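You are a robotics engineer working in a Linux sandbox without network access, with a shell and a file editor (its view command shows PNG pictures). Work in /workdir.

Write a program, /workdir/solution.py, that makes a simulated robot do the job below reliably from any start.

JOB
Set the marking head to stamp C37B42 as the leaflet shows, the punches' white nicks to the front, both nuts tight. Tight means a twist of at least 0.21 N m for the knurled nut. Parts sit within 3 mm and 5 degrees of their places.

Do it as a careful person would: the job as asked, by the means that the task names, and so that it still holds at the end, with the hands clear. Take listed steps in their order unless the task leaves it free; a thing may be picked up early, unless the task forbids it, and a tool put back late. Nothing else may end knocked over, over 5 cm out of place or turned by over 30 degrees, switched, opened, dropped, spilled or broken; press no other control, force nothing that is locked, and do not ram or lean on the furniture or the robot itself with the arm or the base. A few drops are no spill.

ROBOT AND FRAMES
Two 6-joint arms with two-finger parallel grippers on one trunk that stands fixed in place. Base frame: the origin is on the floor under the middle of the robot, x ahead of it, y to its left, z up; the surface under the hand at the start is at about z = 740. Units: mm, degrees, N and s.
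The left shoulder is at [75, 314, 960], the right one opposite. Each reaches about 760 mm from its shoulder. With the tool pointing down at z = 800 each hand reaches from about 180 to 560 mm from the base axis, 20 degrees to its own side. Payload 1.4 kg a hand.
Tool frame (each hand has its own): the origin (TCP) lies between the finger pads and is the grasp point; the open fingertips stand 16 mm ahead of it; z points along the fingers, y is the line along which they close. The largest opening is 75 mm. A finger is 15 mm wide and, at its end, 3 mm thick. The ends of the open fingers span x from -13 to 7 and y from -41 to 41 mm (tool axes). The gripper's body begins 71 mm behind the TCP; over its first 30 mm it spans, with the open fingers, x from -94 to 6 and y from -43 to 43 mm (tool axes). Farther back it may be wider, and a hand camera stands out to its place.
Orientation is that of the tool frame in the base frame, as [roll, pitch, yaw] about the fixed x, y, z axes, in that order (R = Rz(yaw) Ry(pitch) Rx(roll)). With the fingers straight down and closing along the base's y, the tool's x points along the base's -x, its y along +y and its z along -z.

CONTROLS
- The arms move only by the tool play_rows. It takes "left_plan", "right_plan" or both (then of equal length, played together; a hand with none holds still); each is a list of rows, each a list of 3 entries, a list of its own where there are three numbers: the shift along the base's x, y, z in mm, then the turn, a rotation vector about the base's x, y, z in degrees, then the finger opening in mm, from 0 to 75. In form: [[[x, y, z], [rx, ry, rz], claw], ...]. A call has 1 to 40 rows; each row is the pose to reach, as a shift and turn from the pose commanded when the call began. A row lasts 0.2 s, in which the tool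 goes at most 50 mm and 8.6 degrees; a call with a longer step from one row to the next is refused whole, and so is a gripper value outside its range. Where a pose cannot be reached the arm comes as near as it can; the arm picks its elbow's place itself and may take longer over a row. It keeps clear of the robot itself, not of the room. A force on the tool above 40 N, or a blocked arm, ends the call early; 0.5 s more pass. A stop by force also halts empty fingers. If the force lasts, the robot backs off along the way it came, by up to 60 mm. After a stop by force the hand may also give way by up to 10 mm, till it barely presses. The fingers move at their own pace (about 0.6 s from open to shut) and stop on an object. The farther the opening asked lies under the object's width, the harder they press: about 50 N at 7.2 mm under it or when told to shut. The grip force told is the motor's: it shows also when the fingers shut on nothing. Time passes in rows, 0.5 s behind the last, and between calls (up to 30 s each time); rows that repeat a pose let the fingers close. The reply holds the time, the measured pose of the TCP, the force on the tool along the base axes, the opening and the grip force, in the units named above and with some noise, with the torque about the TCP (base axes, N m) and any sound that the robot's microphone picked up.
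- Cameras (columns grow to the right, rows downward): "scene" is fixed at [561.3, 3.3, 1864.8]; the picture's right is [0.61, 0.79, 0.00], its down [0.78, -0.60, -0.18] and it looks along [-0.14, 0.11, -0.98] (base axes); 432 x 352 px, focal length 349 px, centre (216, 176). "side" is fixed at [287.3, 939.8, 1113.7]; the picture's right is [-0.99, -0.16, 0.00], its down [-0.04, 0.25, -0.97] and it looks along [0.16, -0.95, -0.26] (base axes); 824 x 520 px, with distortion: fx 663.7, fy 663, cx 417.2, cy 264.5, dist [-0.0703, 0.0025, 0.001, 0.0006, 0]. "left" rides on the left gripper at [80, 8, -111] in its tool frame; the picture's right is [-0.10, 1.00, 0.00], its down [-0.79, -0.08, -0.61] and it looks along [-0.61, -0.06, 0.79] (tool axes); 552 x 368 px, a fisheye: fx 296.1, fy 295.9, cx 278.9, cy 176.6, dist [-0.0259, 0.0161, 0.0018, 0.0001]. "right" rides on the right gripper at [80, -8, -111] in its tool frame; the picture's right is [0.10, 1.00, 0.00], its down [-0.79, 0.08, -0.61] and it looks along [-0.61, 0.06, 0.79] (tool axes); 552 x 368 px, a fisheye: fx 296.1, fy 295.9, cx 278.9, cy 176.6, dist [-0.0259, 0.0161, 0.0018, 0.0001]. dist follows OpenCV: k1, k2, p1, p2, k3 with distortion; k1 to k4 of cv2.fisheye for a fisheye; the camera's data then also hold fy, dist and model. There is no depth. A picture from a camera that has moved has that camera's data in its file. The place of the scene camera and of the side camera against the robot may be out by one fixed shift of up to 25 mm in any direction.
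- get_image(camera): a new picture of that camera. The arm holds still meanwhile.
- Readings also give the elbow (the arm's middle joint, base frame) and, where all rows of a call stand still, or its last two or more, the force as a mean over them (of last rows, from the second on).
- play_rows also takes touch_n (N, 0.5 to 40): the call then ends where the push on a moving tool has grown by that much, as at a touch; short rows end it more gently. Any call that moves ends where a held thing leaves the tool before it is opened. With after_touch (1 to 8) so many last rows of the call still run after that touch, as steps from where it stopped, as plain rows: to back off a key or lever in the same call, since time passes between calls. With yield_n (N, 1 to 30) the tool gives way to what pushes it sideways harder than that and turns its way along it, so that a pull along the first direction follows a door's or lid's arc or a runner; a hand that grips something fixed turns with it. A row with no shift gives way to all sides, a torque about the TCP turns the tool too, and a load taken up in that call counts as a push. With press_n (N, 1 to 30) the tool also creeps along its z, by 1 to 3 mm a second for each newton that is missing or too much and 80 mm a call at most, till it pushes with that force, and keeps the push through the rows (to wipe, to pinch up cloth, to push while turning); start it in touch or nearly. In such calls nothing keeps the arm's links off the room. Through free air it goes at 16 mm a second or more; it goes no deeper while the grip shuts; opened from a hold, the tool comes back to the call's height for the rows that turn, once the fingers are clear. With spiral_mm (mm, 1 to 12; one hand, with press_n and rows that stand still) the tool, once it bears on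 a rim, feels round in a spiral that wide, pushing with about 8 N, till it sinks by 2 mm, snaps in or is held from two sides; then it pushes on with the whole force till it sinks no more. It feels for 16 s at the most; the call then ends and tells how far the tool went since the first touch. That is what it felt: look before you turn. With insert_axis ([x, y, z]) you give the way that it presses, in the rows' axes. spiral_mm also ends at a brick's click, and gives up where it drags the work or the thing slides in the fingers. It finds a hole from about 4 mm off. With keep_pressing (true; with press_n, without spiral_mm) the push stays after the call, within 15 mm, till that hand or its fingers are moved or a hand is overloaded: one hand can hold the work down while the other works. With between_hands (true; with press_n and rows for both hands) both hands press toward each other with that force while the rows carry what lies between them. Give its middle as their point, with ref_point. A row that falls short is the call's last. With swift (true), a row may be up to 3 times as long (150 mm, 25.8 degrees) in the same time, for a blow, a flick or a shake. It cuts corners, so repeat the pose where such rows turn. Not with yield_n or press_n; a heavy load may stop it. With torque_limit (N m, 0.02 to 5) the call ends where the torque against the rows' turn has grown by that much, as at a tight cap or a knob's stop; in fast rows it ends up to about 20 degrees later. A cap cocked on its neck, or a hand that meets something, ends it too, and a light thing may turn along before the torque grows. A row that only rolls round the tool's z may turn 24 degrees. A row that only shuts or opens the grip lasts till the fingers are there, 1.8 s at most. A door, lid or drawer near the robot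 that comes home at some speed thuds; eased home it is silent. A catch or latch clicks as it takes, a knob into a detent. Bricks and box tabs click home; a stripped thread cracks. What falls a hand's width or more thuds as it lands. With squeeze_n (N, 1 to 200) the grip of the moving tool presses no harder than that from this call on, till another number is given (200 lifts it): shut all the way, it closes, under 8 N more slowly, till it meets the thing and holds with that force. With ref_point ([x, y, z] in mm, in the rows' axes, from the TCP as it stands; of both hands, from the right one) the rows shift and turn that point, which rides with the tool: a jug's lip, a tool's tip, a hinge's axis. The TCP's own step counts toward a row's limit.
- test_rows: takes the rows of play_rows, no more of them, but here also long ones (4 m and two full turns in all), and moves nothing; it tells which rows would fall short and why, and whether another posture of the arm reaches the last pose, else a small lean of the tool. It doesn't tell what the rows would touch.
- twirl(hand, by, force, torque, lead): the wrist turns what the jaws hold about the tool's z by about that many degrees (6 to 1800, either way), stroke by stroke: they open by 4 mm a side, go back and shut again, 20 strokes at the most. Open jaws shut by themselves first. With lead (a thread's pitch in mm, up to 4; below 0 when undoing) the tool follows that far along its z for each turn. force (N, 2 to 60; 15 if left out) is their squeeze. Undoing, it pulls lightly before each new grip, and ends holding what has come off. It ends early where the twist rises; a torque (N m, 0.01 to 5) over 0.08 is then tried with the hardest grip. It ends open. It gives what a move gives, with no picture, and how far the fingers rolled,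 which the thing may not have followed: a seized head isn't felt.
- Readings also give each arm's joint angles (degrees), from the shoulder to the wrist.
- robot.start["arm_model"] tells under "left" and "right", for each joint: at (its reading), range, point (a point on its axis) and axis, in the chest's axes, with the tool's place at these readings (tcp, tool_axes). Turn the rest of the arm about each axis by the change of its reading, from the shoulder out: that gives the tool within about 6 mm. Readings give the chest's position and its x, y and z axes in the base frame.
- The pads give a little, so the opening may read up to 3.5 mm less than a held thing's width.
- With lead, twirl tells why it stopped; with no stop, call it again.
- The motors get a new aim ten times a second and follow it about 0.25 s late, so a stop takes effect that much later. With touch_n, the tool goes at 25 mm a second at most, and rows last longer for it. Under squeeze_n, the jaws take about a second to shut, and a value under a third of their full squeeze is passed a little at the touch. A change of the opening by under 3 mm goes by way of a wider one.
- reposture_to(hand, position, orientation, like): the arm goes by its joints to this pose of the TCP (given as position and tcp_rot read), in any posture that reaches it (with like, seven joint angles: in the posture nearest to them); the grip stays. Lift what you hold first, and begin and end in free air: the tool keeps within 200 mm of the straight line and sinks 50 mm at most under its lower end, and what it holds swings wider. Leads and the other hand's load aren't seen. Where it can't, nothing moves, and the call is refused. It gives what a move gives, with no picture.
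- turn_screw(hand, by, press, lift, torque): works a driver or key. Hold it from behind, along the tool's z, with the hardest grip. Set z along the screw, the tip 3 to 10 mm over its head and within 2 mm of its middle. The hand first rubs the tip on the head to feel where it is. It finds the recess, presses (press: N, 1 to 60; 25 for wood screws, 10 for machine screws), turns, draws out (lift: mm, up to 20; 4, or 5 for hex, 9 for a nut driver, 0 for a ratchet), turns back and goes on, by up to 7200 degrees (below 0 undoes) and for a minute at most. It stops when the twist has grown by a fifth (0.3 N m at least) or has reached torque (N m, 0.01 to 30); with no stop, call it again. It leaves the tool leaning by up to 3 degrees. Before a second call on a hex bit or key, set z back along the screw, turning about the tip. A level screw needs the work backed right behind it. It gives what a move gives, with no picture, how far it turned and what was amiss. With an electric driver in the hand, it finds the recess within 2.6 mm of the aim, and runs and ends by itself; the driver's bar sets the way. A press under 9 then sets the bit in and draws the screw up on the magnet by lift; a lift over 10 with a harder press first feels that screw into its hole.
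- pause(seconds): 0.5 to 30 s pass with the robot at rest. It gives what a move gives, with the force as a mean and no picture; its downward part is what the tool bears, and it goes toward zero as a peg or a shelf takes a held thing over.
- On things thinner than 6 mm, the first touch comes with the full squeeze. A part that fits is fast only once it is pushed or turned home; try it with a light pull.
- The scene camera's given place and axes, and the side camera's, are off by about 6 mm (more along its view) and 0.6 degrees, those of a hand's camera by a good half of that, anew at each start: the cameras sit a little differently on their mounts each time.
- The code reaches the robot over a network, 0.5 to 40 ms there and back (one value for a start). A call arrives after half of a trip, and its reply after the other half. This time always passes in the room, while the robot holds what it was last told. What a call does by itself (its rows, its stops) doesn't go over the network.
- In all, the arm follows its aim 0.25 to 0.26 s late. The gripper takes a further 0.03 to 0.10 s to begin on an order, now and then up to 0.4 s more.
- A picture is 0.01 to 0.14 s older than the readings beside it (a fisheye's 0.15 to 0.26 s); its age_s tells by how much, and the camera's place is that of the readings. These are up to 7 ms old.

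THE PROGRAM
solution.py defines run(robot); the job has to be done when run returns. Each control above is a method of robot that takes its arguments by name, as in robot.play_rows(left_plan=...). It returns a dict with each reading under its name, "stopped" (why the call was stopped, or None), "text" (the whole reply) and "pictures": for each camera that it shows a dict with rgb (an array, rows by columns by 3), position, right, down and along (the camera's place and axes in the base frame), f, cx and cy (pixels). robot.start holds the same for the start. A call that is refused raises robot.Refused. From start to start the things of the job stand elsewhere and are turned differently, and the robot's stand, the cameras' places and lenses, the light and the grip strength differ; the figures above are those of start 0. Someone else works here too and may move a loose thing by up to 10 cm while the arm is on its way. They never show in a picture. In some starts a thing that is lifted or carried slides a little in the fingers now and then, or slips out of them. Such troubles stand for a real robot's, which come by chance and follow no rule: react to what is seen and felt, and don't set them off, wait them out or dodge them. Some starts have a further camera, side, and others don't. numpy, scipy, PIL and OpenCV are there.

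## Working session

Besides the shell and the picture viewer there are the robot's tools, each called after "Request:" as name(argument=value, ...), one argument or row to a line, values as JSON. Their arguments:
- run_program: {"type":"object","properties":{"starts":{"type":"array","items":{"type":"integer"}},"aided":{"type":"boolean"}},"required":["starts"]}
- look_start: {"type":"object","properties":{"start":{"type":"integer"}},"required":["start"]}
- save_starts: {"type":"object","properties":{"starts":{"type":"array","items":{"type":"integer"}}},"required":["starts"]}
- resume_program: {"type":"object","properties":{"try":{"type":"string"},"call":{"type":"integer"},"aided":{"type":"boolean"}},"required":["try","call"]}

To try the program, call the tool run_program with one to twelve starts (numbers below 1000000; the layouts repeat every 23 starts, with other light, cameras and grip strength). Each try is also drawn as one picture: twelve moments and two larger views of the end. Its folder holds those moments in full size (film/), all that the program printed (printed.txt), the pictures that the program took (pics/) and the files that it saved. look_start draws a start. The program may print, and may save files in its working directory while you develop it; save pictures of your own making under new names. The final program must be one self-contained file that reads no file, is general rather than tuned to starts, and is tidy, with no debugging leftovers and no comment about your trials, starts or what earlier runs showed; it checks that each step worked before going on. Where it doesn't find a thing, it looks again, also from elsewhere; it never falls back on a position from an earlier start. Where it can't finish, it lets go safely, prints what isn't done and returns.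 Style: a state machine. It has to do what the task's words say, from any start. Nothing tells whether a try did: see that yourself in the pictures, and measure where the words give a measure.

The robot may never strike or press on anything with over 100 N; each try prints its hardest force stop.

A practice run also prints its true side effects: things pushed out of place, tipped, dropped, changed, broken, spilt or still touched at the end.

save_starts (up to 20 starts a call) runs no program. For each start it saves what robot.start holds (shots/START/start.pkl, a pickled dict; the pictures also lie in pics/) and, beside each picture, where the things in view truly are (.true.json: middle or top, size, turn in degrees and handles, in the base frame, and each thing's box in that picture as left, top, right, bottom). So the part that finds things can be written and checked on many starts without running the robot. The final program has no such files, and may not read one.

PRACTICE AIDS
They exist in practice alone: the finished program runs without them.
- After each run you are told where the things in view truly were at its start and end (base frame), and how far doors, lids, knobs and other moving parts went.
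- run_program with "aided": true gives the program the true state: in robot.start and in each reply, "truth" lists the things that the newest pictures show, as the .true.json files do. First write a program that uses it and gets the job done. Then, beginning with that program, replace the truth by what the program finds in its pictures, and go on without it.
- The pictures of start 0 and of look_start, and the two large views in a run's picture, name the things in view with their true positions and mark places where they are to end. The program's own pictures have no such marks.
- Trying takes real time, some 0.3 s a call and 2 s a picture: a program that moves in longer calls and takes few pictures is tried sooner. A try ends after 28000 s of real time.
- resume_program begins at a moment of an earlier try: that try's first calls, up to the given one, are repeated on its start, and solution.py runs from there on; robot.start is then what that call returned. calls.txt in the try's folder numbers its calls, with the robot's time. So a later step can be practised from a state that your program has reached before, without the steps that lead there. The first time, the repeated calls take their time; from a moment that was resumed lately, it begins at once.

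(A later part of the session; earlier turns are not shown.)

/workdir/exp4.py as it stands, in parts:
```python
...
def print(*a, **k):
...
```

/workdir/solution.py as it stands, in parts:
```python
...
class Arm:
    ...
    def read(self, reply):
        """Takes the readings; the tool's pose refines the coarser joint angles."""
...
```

View /workdir/pics/a.png

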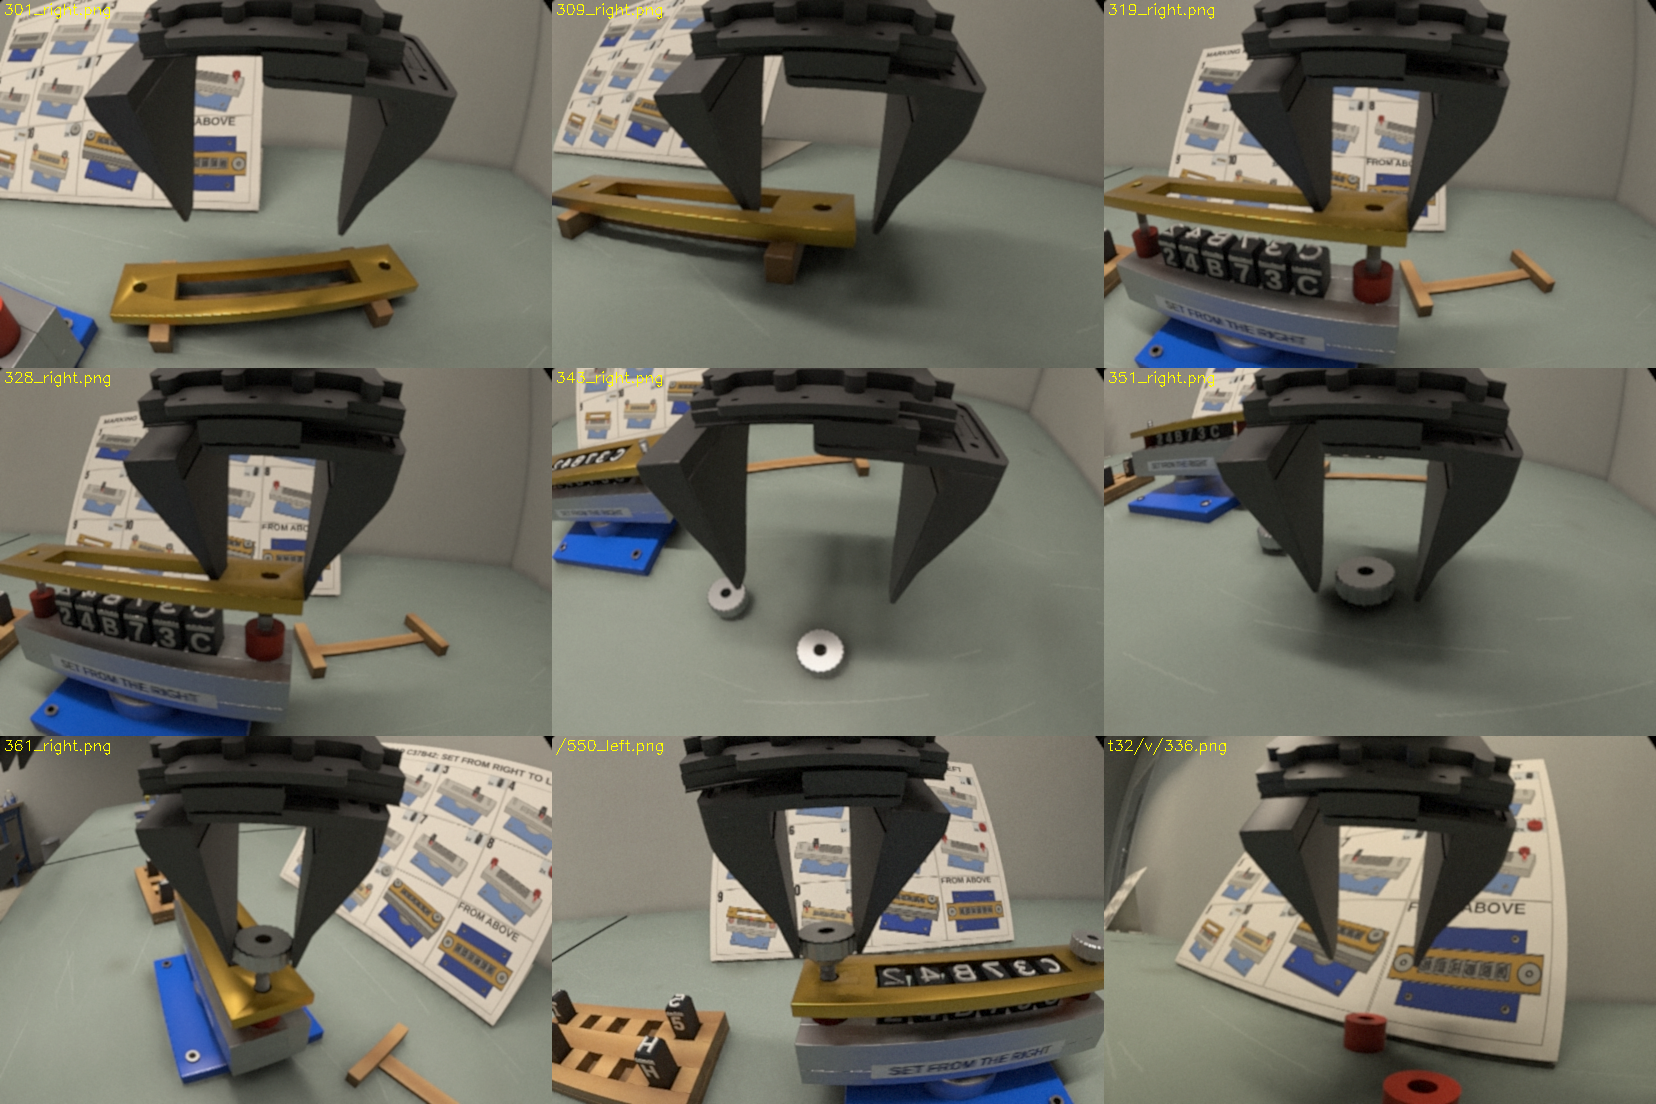

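Request:
run_program(
  starts=[82,83,84,85,86,87,88,89,90,91,92,93],
)

```text
start 82: the program ran to its end; ended at 1206 s after 689 calls; force stops 0; side effects: none; picture: runs/030_start82/film.png
truly, at the start (base frame, mm): letter c punch middle [425.0, 166.0, 770.0], turned -70.0 degrees; figure three punch middle [459.0, 222.0, 770.0], turned -70.0 degrees; figure seven punch middle [383.0, 279.0, 770.0], turned -70.0 degrees; letter b punch middle [411.0, 204.0, 770.0], turned -70.0 degrees; figure four punch middle [473.0, 184.0, 770.0], turned -70.0 degrees; figure two punch middle [446.0, 259.0, 770.0], turned -70.0 degrees; stripper plate middle [633.0, -278.0, 758.0], turned -94.0 degrees; buffer sleeve middle [617.0, 86.0, 748.0], turned -8.0 degrees; buffer sleeve middle [434.0, -208.0, 748.0], turned -83.0 degrees; knurled nut middle [494.0, -235.0, 747.0], turned 162.0 degrees; knurled nut middle [605.0, -443.0, 747.0], turned 21.0 degrees; figure one punch middle [432.0, 297.0, 770.0], turned -70.0 degrees; figure eight punch middle [397.0, 241.0, 770.0], turned -70.0 degrees; type block middle [435.0, 213.0, 750.0], turned -70.0 degrees; letter h punch middle [438.0, 128.0, 770.0], turned -70.0 degrees; figure five punch middle [487.0, 147.0, 770.0], turned -70.0 degrees
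truly, at the end (base frame, mm): letter c punch middle [505.0, -99.0, 808.0], turned -90.0 degrees; figure three punch middle [505.0, -79.0, 808.0], turned -90.0 degrees; figure seven punch middle [505.0, -59.0, 808.0], turned -90.0 degrees; letter b punch middle [505.0, -40.0, 808.0], turned -90.0 degrees; figure four punch middle [505.0, -20.0, 808.0], turned -90.0 degrees; figure two punch middle [505.0, -1.0, 808.0], turned -90.0 degrees; stripper plate middle [506.0, -51.0, 826.0], turned -90.0 degrees; buffer sleeve middle [505.0, 32.0, 814.0], turned -16.0 degrees; buffer sleeve middle [506.0, -132.0, 814.0], turned -103.0 degrees; knurled nut middle [505.0, 32.0, 837.0], turned -114.0 degrees; knurled nut middle [505.0, -132.0, 837.0], turned 48.0 degrees; figure eight punch middle [397.0, 241.0, 770.0], turned -70.0 degrees; figure one punch middle [432.0, 297.0, 770.0], turned -70.0 degrees; type block middle [435.0, 213.0, 750.0], turned -70.0 degrees; letter h punch middle [438.0, 128.0, 770.0], turned -70.0 degrees; figure five punch middle [487.0, 146.0, 770.0], turned -70.0 degrees
Setback: the nut is not where it was.
The head is set to C37B42, and both nuts are tight.

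start 83: the program ran to its end; ended at 1120 s after 586 calls; force stops 0; side effects: none; picture: runs/030_start83/film.png
truly, at the start (base frame, mm): letter c punch middle [460.0, 181.0, 770.0], turned -101.0 degrees; figure three punch middle [519.0, 211.0, 770.0], turned -101.0 degrees; figure seven punch middle [483.0, 299.0, 770.0], turned -101.0 degrees; letter b punch middle [468.0, 221.0, 770.0], turned -101.0 degrees; figure four punch middle [511.0, 171.0, 770.0], turned -101.0 degrees; figure two punch middle [527.0, 250.0, 770.0], turned -101.0 degrees; stripper plate middle [605.0, -273.0, 758.0], turned -108.0 degrees; buffer sleeve middle [408.0, -374.0, 748.0], turned 134.0 degrees; buffer sleeve middle [412.0, -37.0, 748.0], turned -108.0 degrees; knurled nut middle [416.0, -236.0, 747.0], turned -61.0 degrees; knurled nut middle [541.0, -437.0, 747.0], turned -130.0 degrees; figure eight punch middle [476.0, 260.0, 770.0], turned -101.0 degrees; letter h punch middle [453.0, 142.0, 770.0], turned -101.0 degrees; figure one punch middle [534.0, 289.0, 770.0], turned -101.0 degrees; figure five punch middle [504.0, 132.0, 770.0], turned -101.0 degrees; plate rest middle [605.0, -273.0, 747.0], turned -108.0 degrees
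truly, at the end (base frame, mm): letter c punch middle [505.0, -49.0, 808.0], turned -90.0 degrees; figure three punch middle [505.0, -29.0, 808.0], turned -90.0 degrees; figure seven punch middle [505.0, -9.0, 808.0], turned -90.0 degrees; letter b punch middle [505.0, 10.0, 808.0], turned -90.0 degrees; figure four punch middle [505.0, 30.0, 808.0], turned -90.0 degrees; figure two punch middle [505.0, 49.0, 808.0], turned -91.0 degrees; stripper plate middle [504.0, -1.0, 826.0], turned -90.0 degrees; buffer sleeve middle [505.0, -82.0, 814.0], turned 145.0 degrees; buffer sleeve middle [505.0, 82.0, 814.0], turned -81.0 degrees; knurled nut middle [505.0, 82.0, 837.0], turned -23.0 degrees; knurled nut middle [505.0, -82.0, 837.0], turned -73.0 degrees; figure eight punch middle [475.0, 260.0, 770.0], turned -101.0 degrees; figure one punch middle [534.0, 289.0, 770.0], turned -101.0 degrees; letter h punch middle [452.0, 142.0, 770.0], turned -101.0 degrees; type block middle [493.0, 216.0, 750.0], turned -101.0 degrees; figure five punch middle [504.0, 132.0, 770.0], turned -101.0 degrees
The head is set to C37B42, and both nuts are tight.

start 84: the program ran to its end; ended at 1098 s after 592 calls; force stops 0; side effects: none; picture: runs/030_start84/film.png
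truly, at the start (base frame, mm): letter c punch middle [447.0, 233.0, 770.0], turned -120.0 degrees; figure three punch middle [512.0, 242.0, 770.0], turned -120.0 degrees; figure seven punch middle [507.0, 337.0, 770.0], turned -120.0 degrees; letter b punch middle [467.0, 268.0, 770.0], turned -120.0 degrees; figure four punch middle [492.0, 207.0, 770.0], turned -120.0 degrees; figure two punch middle [532.0, 277.0, 770.0], turned -120.0 degrees; stripper plate middle [606.0, -159.0, 758.0], turned -100.0 degrees; buffer sleeve middle [431.0, 104.0, 748.0], turned 168.0 degrees; buffer sleeve middle [461.0, -361.0, 748.0], turned -96.0 degrees; knurled nut middle [561.0, -331.0, 747.0], turned 23.0 degrees; knurled nut middle [588.0, -454.0, 747.0], turned 139.0 degrees; figure eight punch middle [487.0, 303.0, 770.0], turned -120.0 degrees; letter h punch middle [427.0, 199.0, 770.0], turned -120.0 degrees; plate rest middle [606.0, -159.0, 747.0], turned -100.0 degrees; type block middle [489.0, 255.0, 750.0], turned -120.0 degrees; figure one punch middle [552.0, 311.0, 770.0], turned -120.0 degrees
truly, at the end (base frame, mm): letter c punch middle [505.0, -49.0, 808.0], turned -91.0 degrees; figure three punch middle [505.0, -29.0, 808.0], turned -90.0 degrees; figure seven punch middle [505.0, -9.0, 808.0], turned -90.0 degrees; letter b punch middle [505.0, 10.0, 808.0], turned -90.0 degrees; figure four punch middle [505.0, 30.0, 808.0], turned -89.0 degrees; figure two punch middle [505.0, 49.0, 808.0], turned -90.0 degrees; stripper plate middle [504.0, -1.0, 826.0], turned -90.0 degrees; buffer sleeve middle [505.0, 82.0, 814.0], turned -178.0 degrees; buffer sleeve middle [505.0, -82.0, 814.0], turned -86.0 degrees; knurled nut middle [505.0, 82.0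, 837.0], turned 69.0 degrees; knurled nut middle [505.0, -82.0, 837.0], turned -166.0 degrees; letter h punch middle [426.0, 199.0, 770.0], turned -120.0 degrees; figure eight punch middle [486.0, 303.0, 770.0], turned -120.0 degrees; type block middle [489.0, 255.0, 750.0], turned -120.0 degrees; figure five punch middle [471.0, 173.0, 770.0], turned -120.0 degrees; figure one punch middle [551.0, 311.0, 770.0], turned -120.0 degrees
Setback: the sleeve is not where it was.
The head is set to C37B42, and both nuts are tight.

start 85: the program ran to its end; ended at 1178 s after 613 calls; force stops 0; side effects: none; picture: runs/030_start85/film.png
truly, at the start (base frame, mm): letter c punch middle [416.0, 171.0, 770.0], turned -88.0 degrees; figure three punch middle [467.0, 212.0, 770.0], turned -88.0 degrees; figure seven punch middle [412.0, 290.0, 770.0], turned -88.0 degrees; letter b punch middle [415.0, 211.0, 770.0], turned -88.0 degrees; figure four punch middle [468.0, 172.0, 770.0], turned -88.0 degrees; figure two punch middle [466.0, 252.0, 770.0], turned -88.0 degrees; stripper plate middle [584.0, -286.0, 758.0], turned -93.0 degrees; buffer sleeve middle [364.0, 40.0, 748.0], turned 45.0 degrees; buffer sleeve middle [614.0, 24.0, 748.0], turned 21.0 degrees; knurled nut middle [448.0, -328.0, 747.0], turned -75.0 degrees; knurled nut middle [478.0, -244.0, 747.0], turned -124.0 degrees; figure eight punch middle [414.0, 250.0, 770.0], turned -88.0 degrees; figure one punch middle [464.0, 292.0, 770.0], turned -88.0 degrees; letter h punch middle [417.0, 131.0, 770.0], turned -88.0 degrees; type block middle [441.0, 211.0, 750.0], turned -88.0 degrees; figure five punch middle [469.0, 132.0, 770.0], turned -88.0 degrees
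truly, at the end (base frame, mm): letter c punch middle [505.0, -49.0, 808.0], turned -90.0 degrees; figure three punch middle [505.0, -29.0, 808.0], turned -90.0 degrees; figure seven punch middle [505.0, -10.0, 808.0], turned -90.0 degrees; letter b punch middle [505.0, 10.0, 808.0], turned -90.0 degrees; figure four punch middle [505.0, 30.0, 808.0], turned -90.0 degrees; figure two punch middle [505.0, 49.0, 808.0], turned -90.0 degrees; stripper plate middle [505.0, -1.0, 826.0], turned -90.0 degrees; buffer sleeve middle [504.0, 82.0, 814.0], turned 85.0 degrees; buffer sleeve middle [505.0, -82.0, 814.0], turned 3.0 degrees; knurled nut middle [505.0, -82.0, 837.0], turned -31.0 degrees; knurled nut middle [505.0, 82.0, 837.0], turned -47.0 degrees; figure eight punch middle [413.0, 251.0, 770.0], turned -88.0 degrees; figure one punch middle [464.0, 292.0, 770.0], turned -88.0 degrees; type block middle [441.0, 211.0, 750.0], turned -88.0 degrees; letter h punch middle [417.0, 131.0, 770.0], turned -88.0 degrees; figure five punch middle [469.0, 132.0, 770.0], turned -88.0 degrees
The head is set to C37B42, and both nuts are tight.

start 86: the program ran to its end; ended at 1282 s after 660 calls; force stops 0; side effects: none; picture: runs/030_start86/film.png
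truly, at the start (base frame, mm): letter c punch middle [455.0, 245.0, 770.0], turned -119.0 degrees; figure three punch middle [520.0, 255.0, 770.0], turned -119.0 degrees; figure seven punch middle [514.0, 350.0, 770.0], turned -119.0 degrees; letter b punch middle [474.0, 280.0, 770.0], turned -119.0 degrees; figure four punch middle [500.0, 220.0, 770.0], turned -119.0 degrees; figure two punch middle [539.0, 290.0, 770.0], turned -119.0 degrees; stripper plate middle [587.0, -186.0, 758.0], turned -83.0 degrees; buffer sleeve middle [654.0, -38.0, 748.0], turned -122.0 degrees; buffer sleeve middle [570.0, -338.0, 748.0], turned 3.0 degrees; knurled nut middle [491.0, -302.0, 747.0], turned -98.0 degrees; knurled nut middle [420.0, -259.0, 747.0], turned 51.0 degrees; figure eight punch middle [494.0, 315.0, 770.0], turned -119.0 degrees; letter h punch middle [435.0, 211.0, 770.0], turned -119.0 degrees; type block middle [497.0, 267.0, 750.0], turned -119.0 degrees; figure one punch middle [559.0, 324.0, 770.0], turned -119.0 degrees; figure five punch middle [480.0, 185.0, 770.0], turned -119.0 degrees
truly, at the end (base frame, mm): letter c punch middle [505.0, -49.0, 808.0], turned -90.0 degrees; figure three punch middle [505.0, -29.0, 808.0], turned -90.0 degrees; figure seven punch middle [505.0, -10.0, 808.0], turned -90.0 degrees; letter b punch middle [505.0, 10.0, 808.0], turned -90.0 degrees; figure four punch middle [505.0, 30.0, 808.0], turned -90.0 degrees; figure two punch middle [505.0, 49.0, 808.0], turned -90.0 degrees; stripper plate middle [505.0, -1.0, 826.0], turned -90.0 degrees; buffer sleeve middle [505.0, 83.0, 814.0], turned -80.0 degrees; buffer sleeve middle [505.0, -82.0, 814.0], turned 45.0 degrees; knurled nut middle [505.0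, -82.0, 837.0], turned -64.0 degrees; knurled nut middle [505.0, 82.0, 837.0], turned 57.0 degrees; letter h punch middle [435.0, 211.0, 770.0], turned -119.0 degrees; figure eight punch middle [494.0, 315.0, 770.0], turned -119.0 degrees; type block middle [497.0, 268.0, 750.0], turned -119.0 degrees; figure five punch middle [480.0, 185.0, 770.0], turned -119.0 degrees; figure one punch middle [559.0, 324.0, 770.0], turned -119.0 degrees
The head is set to C37B42, and both nuts are tight.

start 87: the program ran to its end; ended at 1156 s after 591 calls; force stops 0; side effects: none; picture: runs/030_start87/film.png
truly, at the start (base frame, mm): letter c punch middle [515.0, 339.0, 770.0], turned -124.0 degrees; figure three punch middle [581.0, 343.0, 770.0], turned -124.0 degrees; figure seven punch middle [582.0, 439.0, 770.0], turned -124.0 degrees; letter b punch middle [538.0, 373.0, 770.0], turned -124.0 degrees; figure four punch middle [558.0, 310.0, 770.0], turned -124.0 degrees; figure two punch middle [603.0, 376.0, 770.0], turned -124.0 degrees; stripper plate middle [634.0, -140.0, 758.0], turned -72.0 degrees; buffer sleeve middle [503.0, -62.0, 748.0], turned 139.0 degrees; buffer sleeve middle [442.0, -41.0, 748.0], turned 30.0 degrees; knurled nut middle [457.0, -156.0, 747.0], turned 160.0 degrees; knurled nut middle [538.0, -254.0, 747.0], turned -96.0 degrees; letter h punch middle [493.0, 306.0, 770.0], turned -124.0 degrees; figure eight punch middle [560.0, 406.0, 770.0], turned -124.0 degrees; type block middle [559.0, 358.0, 750.0], turned -124.0 degrees; figure five punch middle [536.0, 277.0, 770.0], turned -124.0 degrees
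truly, at the end (base frame, mm): letter c punch middle [505.0, 51.0, 808.0], turned -90.0 degrees; figure three punch middle [505.0, 71.0, 808.0], turned -90.0 degrees; figure seven punch middle [505.0, 90.0, 808.0], turned -90.0 degrees; letter b punch middle [505.0, 110.0, 808.0], turned -90.0 degrees; figure four punch middle [505.0, 129.0, 808.0], turned -89.0 degrees; figure two punch middle [505.0, 149.0, 808.0], turned -90.0 degrees; stripper plate middle [505.0, 99.0, 826.0], turned -90.0 degrees; buffer sleeve middle [505.0, 18.0, 814.0], turned 152.0 degrees; buffer sleeve middle [505.0, 182.0, 814.0], turned 69.0 degrees; knurled nut middle [505.0, 182.0, 837.0], turned -160.0 degrees; knurled nut middle [505.0, 18.0, 837.0], turned -75.0 degrees; letter h punch middle [492.0, 306.0, 770.0], turned -124.0 degrees; figure five punch middle [535.0, 277.0, 770.0], turned -124.0 degrees; figure eight punch middle [560.0, 406.0, 770.0], turned -124.0 degrees; type block middle [559.0, 358.0, 750.0], turned -124.0 degrees
The head is set to C37B42, and both nuts are tight.

start 88: the program ran to its end; ended at 1389 s after 726 calls; force stops 0; side effects: none; picture: runs/030_start88/film.png
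truly, at the start (base frame, mm): letter c punch middle [508.0, 177.0, 770.0], turned -58.0 degrees; figure three punch middle [531.0, 239.0, 770.0], turned -58.0 degrees; figure seven punch middle [444.0, 279.0, 770.0], turned -58.0 degrees; letter b punch middle [487.0, 211.0, 770.0], turned -58.0 degrees; figure four punch middle [552.0, 205.0, 770.0], turned -58.0 degrees; figure two punch middle [510.0, 273.0, 770.0], turned -58.0 degrees; stripper plate middle [667.0, -276.0, 758.0], turned -81.0 degrees; buffer sleeve middle [658.0, -16.0, 748.0], turned -164.0 degrees; buffer sleeve middle [392.0, -67.0, 748.0], turned 9.0 degrees; knurled nut middle [548.0, -257.0, 747.0], turned -107.0 degrees; knurled nut middle [534.0, -386.0, 747.0], turned -44.0 degrees; figure one punch middle [489.0, 307.0, 770.0], turned -58.0 degrees; figure eight punch middle [466.0, 245.0, 770.0], turned -58.0 degrees; type block middle [509.0, 225.0, 750.0], turned -58.0 degrees
truly, at the end (base frame, mm): letter c punch middle [555.0, -49.0, 808.0], turned -90.0 degrees; figure three punch middle [555.0, -29.0, 808.0], turned -90.0 degrees; figure seven punch middle [555.0, -10.0, 808.0], turned -90.0 degrees; letter b punch middle [555.0, 10.0, 808.0], turned -90.0 degrees; figure four punch middle [555.0, 30.0, 808.0], turned -90.0 degrees; figure two punch middle [555.0, 49.0, 808.0], turned -90.0 degrees; stripper plate middle [555.0, -1.0, 826.0], turned -90.0 degrees; buffer sleeve middle [555.0, 82.0, 814.0], turned -151.0 degrees; buffer sleeve middle [555.0, -82.0, 814.0], turned -11.0 degrees; knurled nut middle [555.0, 82.0, 837.0], turned -43.0 degrees; knurled nut middle [555.0, -82.0, 837.0], turned -5.0 degrees; figure one punch middle [488.0, 307.0, 770.0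], turned -58.0 degrees; figure eight punch middle [465.0, 245.0, 770.0], turned -58.0 degrees; type block middle [509.0, 225.0, 750.0], turned -58.0 degrees
The head is set to C37B42, and both nuts are tight.

start 89: the program ran to its end; ended at 1252 s after 620 calls; force stops 0; side effects: none; picture: runs/030_start89/film.png
truly, at the start (base frame, mm): letter c punch middle [388.0, 238.0, 770.0], turned -115.0 degrees; figure three punch middle [452.0, 253.0, 770.0], turned -115.0 degrees; figure seven punch middle [438.0, 347.0, 770.0], turned -115.0 degrees; letter b punch middle [405.0, 275.0, 770.0], turned -115.0 degrees; figure four punch middle [435.0, 217.0, 770.0], turned -115.0 degrees; figure two punch middle [469.0, 289.0, 770.0], turned -115.0 degrees; stripper plate middle [589.0, -220.0, 758.0], turned -101.0 degrees; buffer sleeve middle [406.0, 60.0, 748.0], turned -142.0 degrees; buffer sleeve middle [551.0, -359.0, 748.0], turned 6.0 degrees; knurled nut middle [503.0, -219.0, 747.0], turned -62.0 degrees; knurled nut middle [361.0, -306.0, 747.0], turned 80.0 degrees; figure eight punch middle [421.0, 311.0, 770.0], turned -115.0 degrees; figure one punch middle [485.0, 326.0, 770.0], turned -115.0 degrees; type block middle [428.0, 264.0, 750.0], turned -115.0 degrees; letter h punch middle [371.0, 202.0, 770.0], turned -115.0 degrees; figure five punch middle [418.0, 180.0, 770.0], turned -115.0 degrees
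truly, at the end (base frame, mm): letter c punch middle [505.0, -49.0, 808.0], turned -90.0 degrees; figure three punch middle [505.0, -29.0, 808.0], turned -90.0 degrees; figure seven punch middle [505.0, -10.0, 808.0], turned -90.0 degrees; letter b punch middle [505.0, 10.0, 808.0], turned -90.0 degrees; figure four punch middle [505.0, 30.0, 808.0], turned -90.0 degrees; figure two punch middle [505.0, 49.0, 808.0], turned -90.0 degrees; stripper plate middle [505.0, -1.0, 826.0], turned -90.0 degrees; buffer sleeve middle [505.0, 82.0, 814.0], turned -121.0 degrees; buffer sleeve middle [505.0, -82.0, 814.0], turned 17.0 degrees; knurled nut middle [505.0, -82.0, 837.0], turned -34.0 degrees; knurled nut middle [505.0, 82.0, 837.0], turned 157.0 degrees; figure eight punch middle [421.0, 311.0, 770.0], turned -115.0 degrees; letter h punch middle [371.0, 202.0, 770.0], turned -115.0 degrees; type block middle [428.0, 264.0, 750.0], turned -115.0 degrees; figure one punch middle [485.0, 326.0, 770.0], turned -115.0 degrees; figure five punch middle [418.0, 180.0, 770.0], turned -115.0 degrees
Setback: the punch 4 slipped from the fingers.
Setback: the left arm stopped: stopped in row 9 (left hand): the held thing left the tool; the commanded pose is now the measured one.
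The head is set to C37B42, and both nuts are tight.

start 90: the program ran to its end; ended at 1260 s after 652 calls; force stops 0; side effects: none; picture: runs/030_start90/film.png
truly, at the start (base frame, mm): letter c punch middle [464.0, 234.0, 770.0], turned -93.0 degrees; figure three punch middle [518.0, 270.0, 770.0], turned -93.0 degrees; figure seven punch middle [471.0, 353.0, 770.0], turned -93.0 degrees; letter b punch middle [467.0, 273.0, 770.0], turned -93.0 degrees; figure four punch middle [516.0, 230.0, 770.0], turned -93.0 degrees; figure two punch middle [521.0, 310.0, 770.0], turned -93.0 degrees; stripper plate middle [611.0, -246.0, 758.0], turned -67.0 degrees; buffer sleeve middle [673.0, 35.0, 748.0], turned 177.0 degrees; buffer sleeve middle [517.0, -408.0, 748.0], turned -2.0 degrees; knurled nut middle [478.0, -290.0, 747.0], turned -64.0 degrees; knurled nut middle [491.0, -232.0, 747.0], turned -104.0 degrees; figure eight punch middle [469.0, 313.0, 770.0], turned -93.0 degrees; figure one punch middle [523.0, 350.0, 770.0], turned -93.0 degrees; type block middle [493.0, 272.0, 750.0], turned -93.0 degrees; letter h punch middle [462.0, 194.0, 770.0], turned -93.0 degrees; figure five punch middle [514.0, 190.0, 770.0], turned -93.0 degrees
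truly, at the end (base frame, mm): letter c punch middle [505.0, -49.0, 808.0], turned -90.0 degrees; figure three punch middle [505.0, -29.0, 808.0], turned -90.0 degrees; figure seven punch middle [505.0, -10.0, 808.0], turned -90.0 degrees; letter b punch middle [505.0, 10.0, 808.0], turned -90.0 degrees; figure four punch middle [505.0, 30.0, 808.0], turned -90.0 degrees; figure two punch middle [505.0, 49.0, 808.0], turned -90.0 degrees; stripper plate middle [505.0, -1.0, 826.0], turned -90.0 degrees; buffer sleeve middle [505.0, 82.0, 814.0], turned -133.0 degrees; buffer sleeve middle [505.0, -82.0, 814.0], turned 22.0 degrees; knurled nut middle [505.0, -82.0, 837.0], turned -33.0 degrees; knurled nut middle [505.0, 82.0, 837.0], turned -43.0 degrees; figure eight punch middle [469.0, 313.0, 770.0], turned -93.0 degrees; letter h punch middle [462.0, 194.0, 770.0], turned -93.0 degrees; figure one punch middle [523.0, 350.0, 770.0], turned -93.0 degrees; type block middle [492.0, 272.0, 750.0], turned -93.0 degrees; figure five punch middle [514.0, 190.0, 770.0], turned -93.0 degrees
The head is set to C37B42, and both nuts are tight.

start 91: the program ran to its end; ended at 1248 s after 649 calls; force stops 0; side effects: none; picture: runs/030_start91/film.png
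truly, at the start (base frame, mm): letter c punch middle [527.0, 73.0, 770.0], turned -63.0 degrees; figure three punch middle [555.0, 132.0, 770.0], turned -63.0 degrees; figure seven punch middle [473.0, 180.0, 770.0], turned -63.0 degrees; letter b punch middle [509.0, 109.0, 770.0], turned -63.0 degrees; figure four punch middle [573.0, 96.0, 770.0], turned -63.0 degrees; figure two punch middle [537.0, 168.0, 770.0], turned -63.0 degrees; stripper plate middle [680.0, -288.0, 758.0], turned -78.0 degrees; buffer sleeve middle [332.0, -356.0, 748.0], turned 150.0 degrees; buffer sleeve middle [537.0, -244.0, 748.0], turned 140.0 degrees; knurled nut middle [492.0, -303.0, 747.0], turned 25.0 degrees; knurled nut middle [562.0, -501.0, 747.0], turned -65.0 degrees; figure one punch middle [519.0, 204.0, 770.0], turned -63.0 degrees; figure eight punch middle [491.0, 144.0, 770.0], turned -63.0 degrees; letter h punch middle [545.0, 37.0, 770.0], turned -63.0 degrees; plate rest middle [680.0, -288.0, 747.0], turned -78.0 degrees
truly, at the end (base frame, mm): letter c punch middle [555.0, -149.0, 808.0], turned -90.0 degrees; figure three punch middle [555.0, -129.0, 808.0], turned -90.0 degrees; figure seven punch middle [555.0, -110.0, 808.0], turned -90.0 degrees; letter b punch middle [555.0, -90.0, 808.0], turned -90.0 degrees; figure four punch middle [555.0, -70.0, 808.0], turned -90.0 degrees; figure two punch middle [555.0, -51.0, 808.0], turned -90.0 degrees; stripper plate middle [555.0, -100.0, 826.0], turned -90.0 degrees; buffer sleeve middle [555.0, -181.0, 814.0], turned -157.0 degrees; buffer sleeve middle [555.0, -18.0, 814.0], turned 129.0 degrees; knurled nut middle [555.0, -18.0, 837.0], turned 48.0 degrees; knurled nut middle [555.0, -182.0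, 837.0], turned -30.0 degrees; figure one punch middle [519.0, 203.0, 770.0], turned -63.0 degrees; figure eight punch middle [490.0, 144.0, 770.0], turned -63.0 degrees
The head is set to C37B42, and both nuts are tight.

start 92: the program ran to its end; ended at 1201 s after 606 calls; force stops 0; side effects: none; picture: runs/030_start92/film.png
truly, at the start (base frame, mm): letter c punch middle [440.0, 280.0, 770.0], turned -78.0 degrees; figure three punch middle [483.0, 329.0, 770.0], turned -78.0 degrees; figure seven punch middle [416.0, 397.0, 770.0], turned -78.0 degrees; letter b punch middle [432.0, 319.0, 770.0], turned -78.0 degrees; figure four punch middle [491.0, 290.0, 770.0], turned -78.0 degrees; figure two punch middle [475.0, 368.0, 770.0], turned -78.0 degrees; stripper plate middle [611.0, -155.0, 758.0], turned -75.0 degrees; buffer sleeve middle [689.0, 67.0, 748.0], turned -163.0 degrees; buffer sleeve middle [600.0, 48.0, 748.0], turned 27.0 degrees; knurled nut middle [520.0, -105.0, 747.0], turned 92.0 degrees; knurled nut middle [492.0, -273.0, 747.0], turned -55.0 degrees; figure eight punch middle [424.0, 358.0, 770.0], turned -78.0 degrees; figure one punch middle [467.0, 408.0, 770.0], turned -78.0 degrees; type block middle [457.0, 324.0, 750.0], turned -78.0 degrees; letter h punch middle [448.0, 240.0, 770.0], turned -78.0 degrees; figure five punch middle [499.0, 251.0, 770.0], turned -78.0 degrees
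truly, at the end (base frame, mm): letter c punch middle [505.0, 51.0, 808.0], turned -90.0 degrees; figure three punch middle [505.0, 71.0, 808.0], turned -90.0 degrees; figure seven punch middle [505.0, 91.0, 808.0], turned -90.0 degrees; letter b punch middle [505.0, 110.0, 808.0], turned -90.0 degrees; figure four punch middle [505.0, 130.0, 808.0], turned -90.0 degrees; figure two punch middle [505.0, 149.0, 808.0], turned -91.0 degrees; stripper plate middle [505.0, 101.0, 826.0], turned -90.0 degrees; buffer sleeve middle [505.0, 182.0, 814.0], turned -138.0 degrees; buffer sleeve middle [505.0, 18.0, 814.0], turned 37.0 degrees; knurled nut middle [505.0, 182.0, 837.0], turned 120.0 degrees; knurled nut middle [505.0, 18.0, 837.0], turned -19.0 degrees; figure eight punch middle [424.0, 358.0, 770.0], turned -78.0 degrees; figure one punch middle [466.0, 408.0, 770.0], turned -78.0 degrees; type block middle [457.0, 324.0, 750.0], turned -78.0 degrees; letter h punch middle [448.0, 240.0, 770.0], turned -78.0 degrees; figure five punch middle [499.0, 251.0, 770.0], turned -78.0 degrees
The head is set to C37B42, and both nuts are tight.

start 93: the program ran to its end; ended at 1132 s after 596 calls; force stops 0; side effects: none; picture: runs/030_start93/film.png
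truly, at the start (base frame, mm): letter c punch middle [556.0, 246.0, 770.0], turned -76.0 degrees; figure three punch middle [596.0, 298.0, 770.0], turned -76.0 degrees; figure seven punch middle [527.0, 363.0, 770.0], turned -76.0 degrees; letter b punch middle [546.0, 285.0, 770.0], turned -76.0 degrees; figure four punch middle [606.0, 259.0, 770.0], turned -76.0 degrees; figure two punch middle [587.0, 336.0, 770.0], turned -76.0 degrees; stripper plate middle [587.0, -274.0, 758.0], turned -89.0 degrees; buffer sleeve middle [400.0, -331.0, 748.0], turned -73.0 degrees; buffer sleeve middle [489.0, -121.0, 748.0], turned 62.0 degrees; knurled nut middle [423.0, -269.0, 747.0], turned 51.0 degrees; knurled nut middle [496.0, -240.0, 747.0], turned -66.0 degrees; figure eight punch middle [536.0, 324.0, 770.0], turned -76.0 degrees; figure one punch middle [577.0, 375.0, 770.0], turned -76.0 degrees; type block middle [571.0, 291.0, 750.0], turned -76.0 degrees
truly, at the end (base frame, mm): letter c punch middle [505.0, -49.0, 808.0], turned -90.0 degrees; figure three punch middle [505.0, -29.0, 808.0], turned -90.0 degrees; figure seven punch middle [505.0, -10.0, 808.0], turned -90.0 degrees; letter b punch middle [505.0, 10.0, 808.0], turned -90.0 degrees; figure four punch middle [505.0, 30.0, 808.0], turned -90.0 degrees; figure two punch middle [505.0, 49.0, 808.0], turned -91.0 degrees; stripper plate middle [505.0, 0.0, 826.0], turned -90.0 degrees; buffer sleeve middle [505.0, -82.0, 814.0], turned -65.0 degrees; buffer sleeve middle [505.0, 82.0, 814.0], turned 72.0 degrees; knurled nut middle [505.0, -82.0, 837.0], turned 11.0 degrees; knurled nut middle [505.0, 82.0, 837.0], turned -25.0 degrees; figure eight punch middle [536.0, 324.0, 770.0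], turned -76.0 degrees; figure one punch middle [577.0, 375.0, 770.0], turned -76.0 degrees; type block middle [571.0, 291.0, 750.0], turned -76.0 degrees
The head is set to C37B42, and both nuts are tight.
```

```bash
cd /workdir && cmp solution.py clean_029.py && echo same && python -c "import ast;ast.parse(open('solution.py').read());print('parses')" && wc -l solution.py && grep -nE "open\(|imwrite|imread|pickle|np\.load|np\.save|truth|DEV" solution.py | head; grep -nE "def run" solution.py
```

```text
same
parses
2016 solution.py
2014:def run(robot):
```

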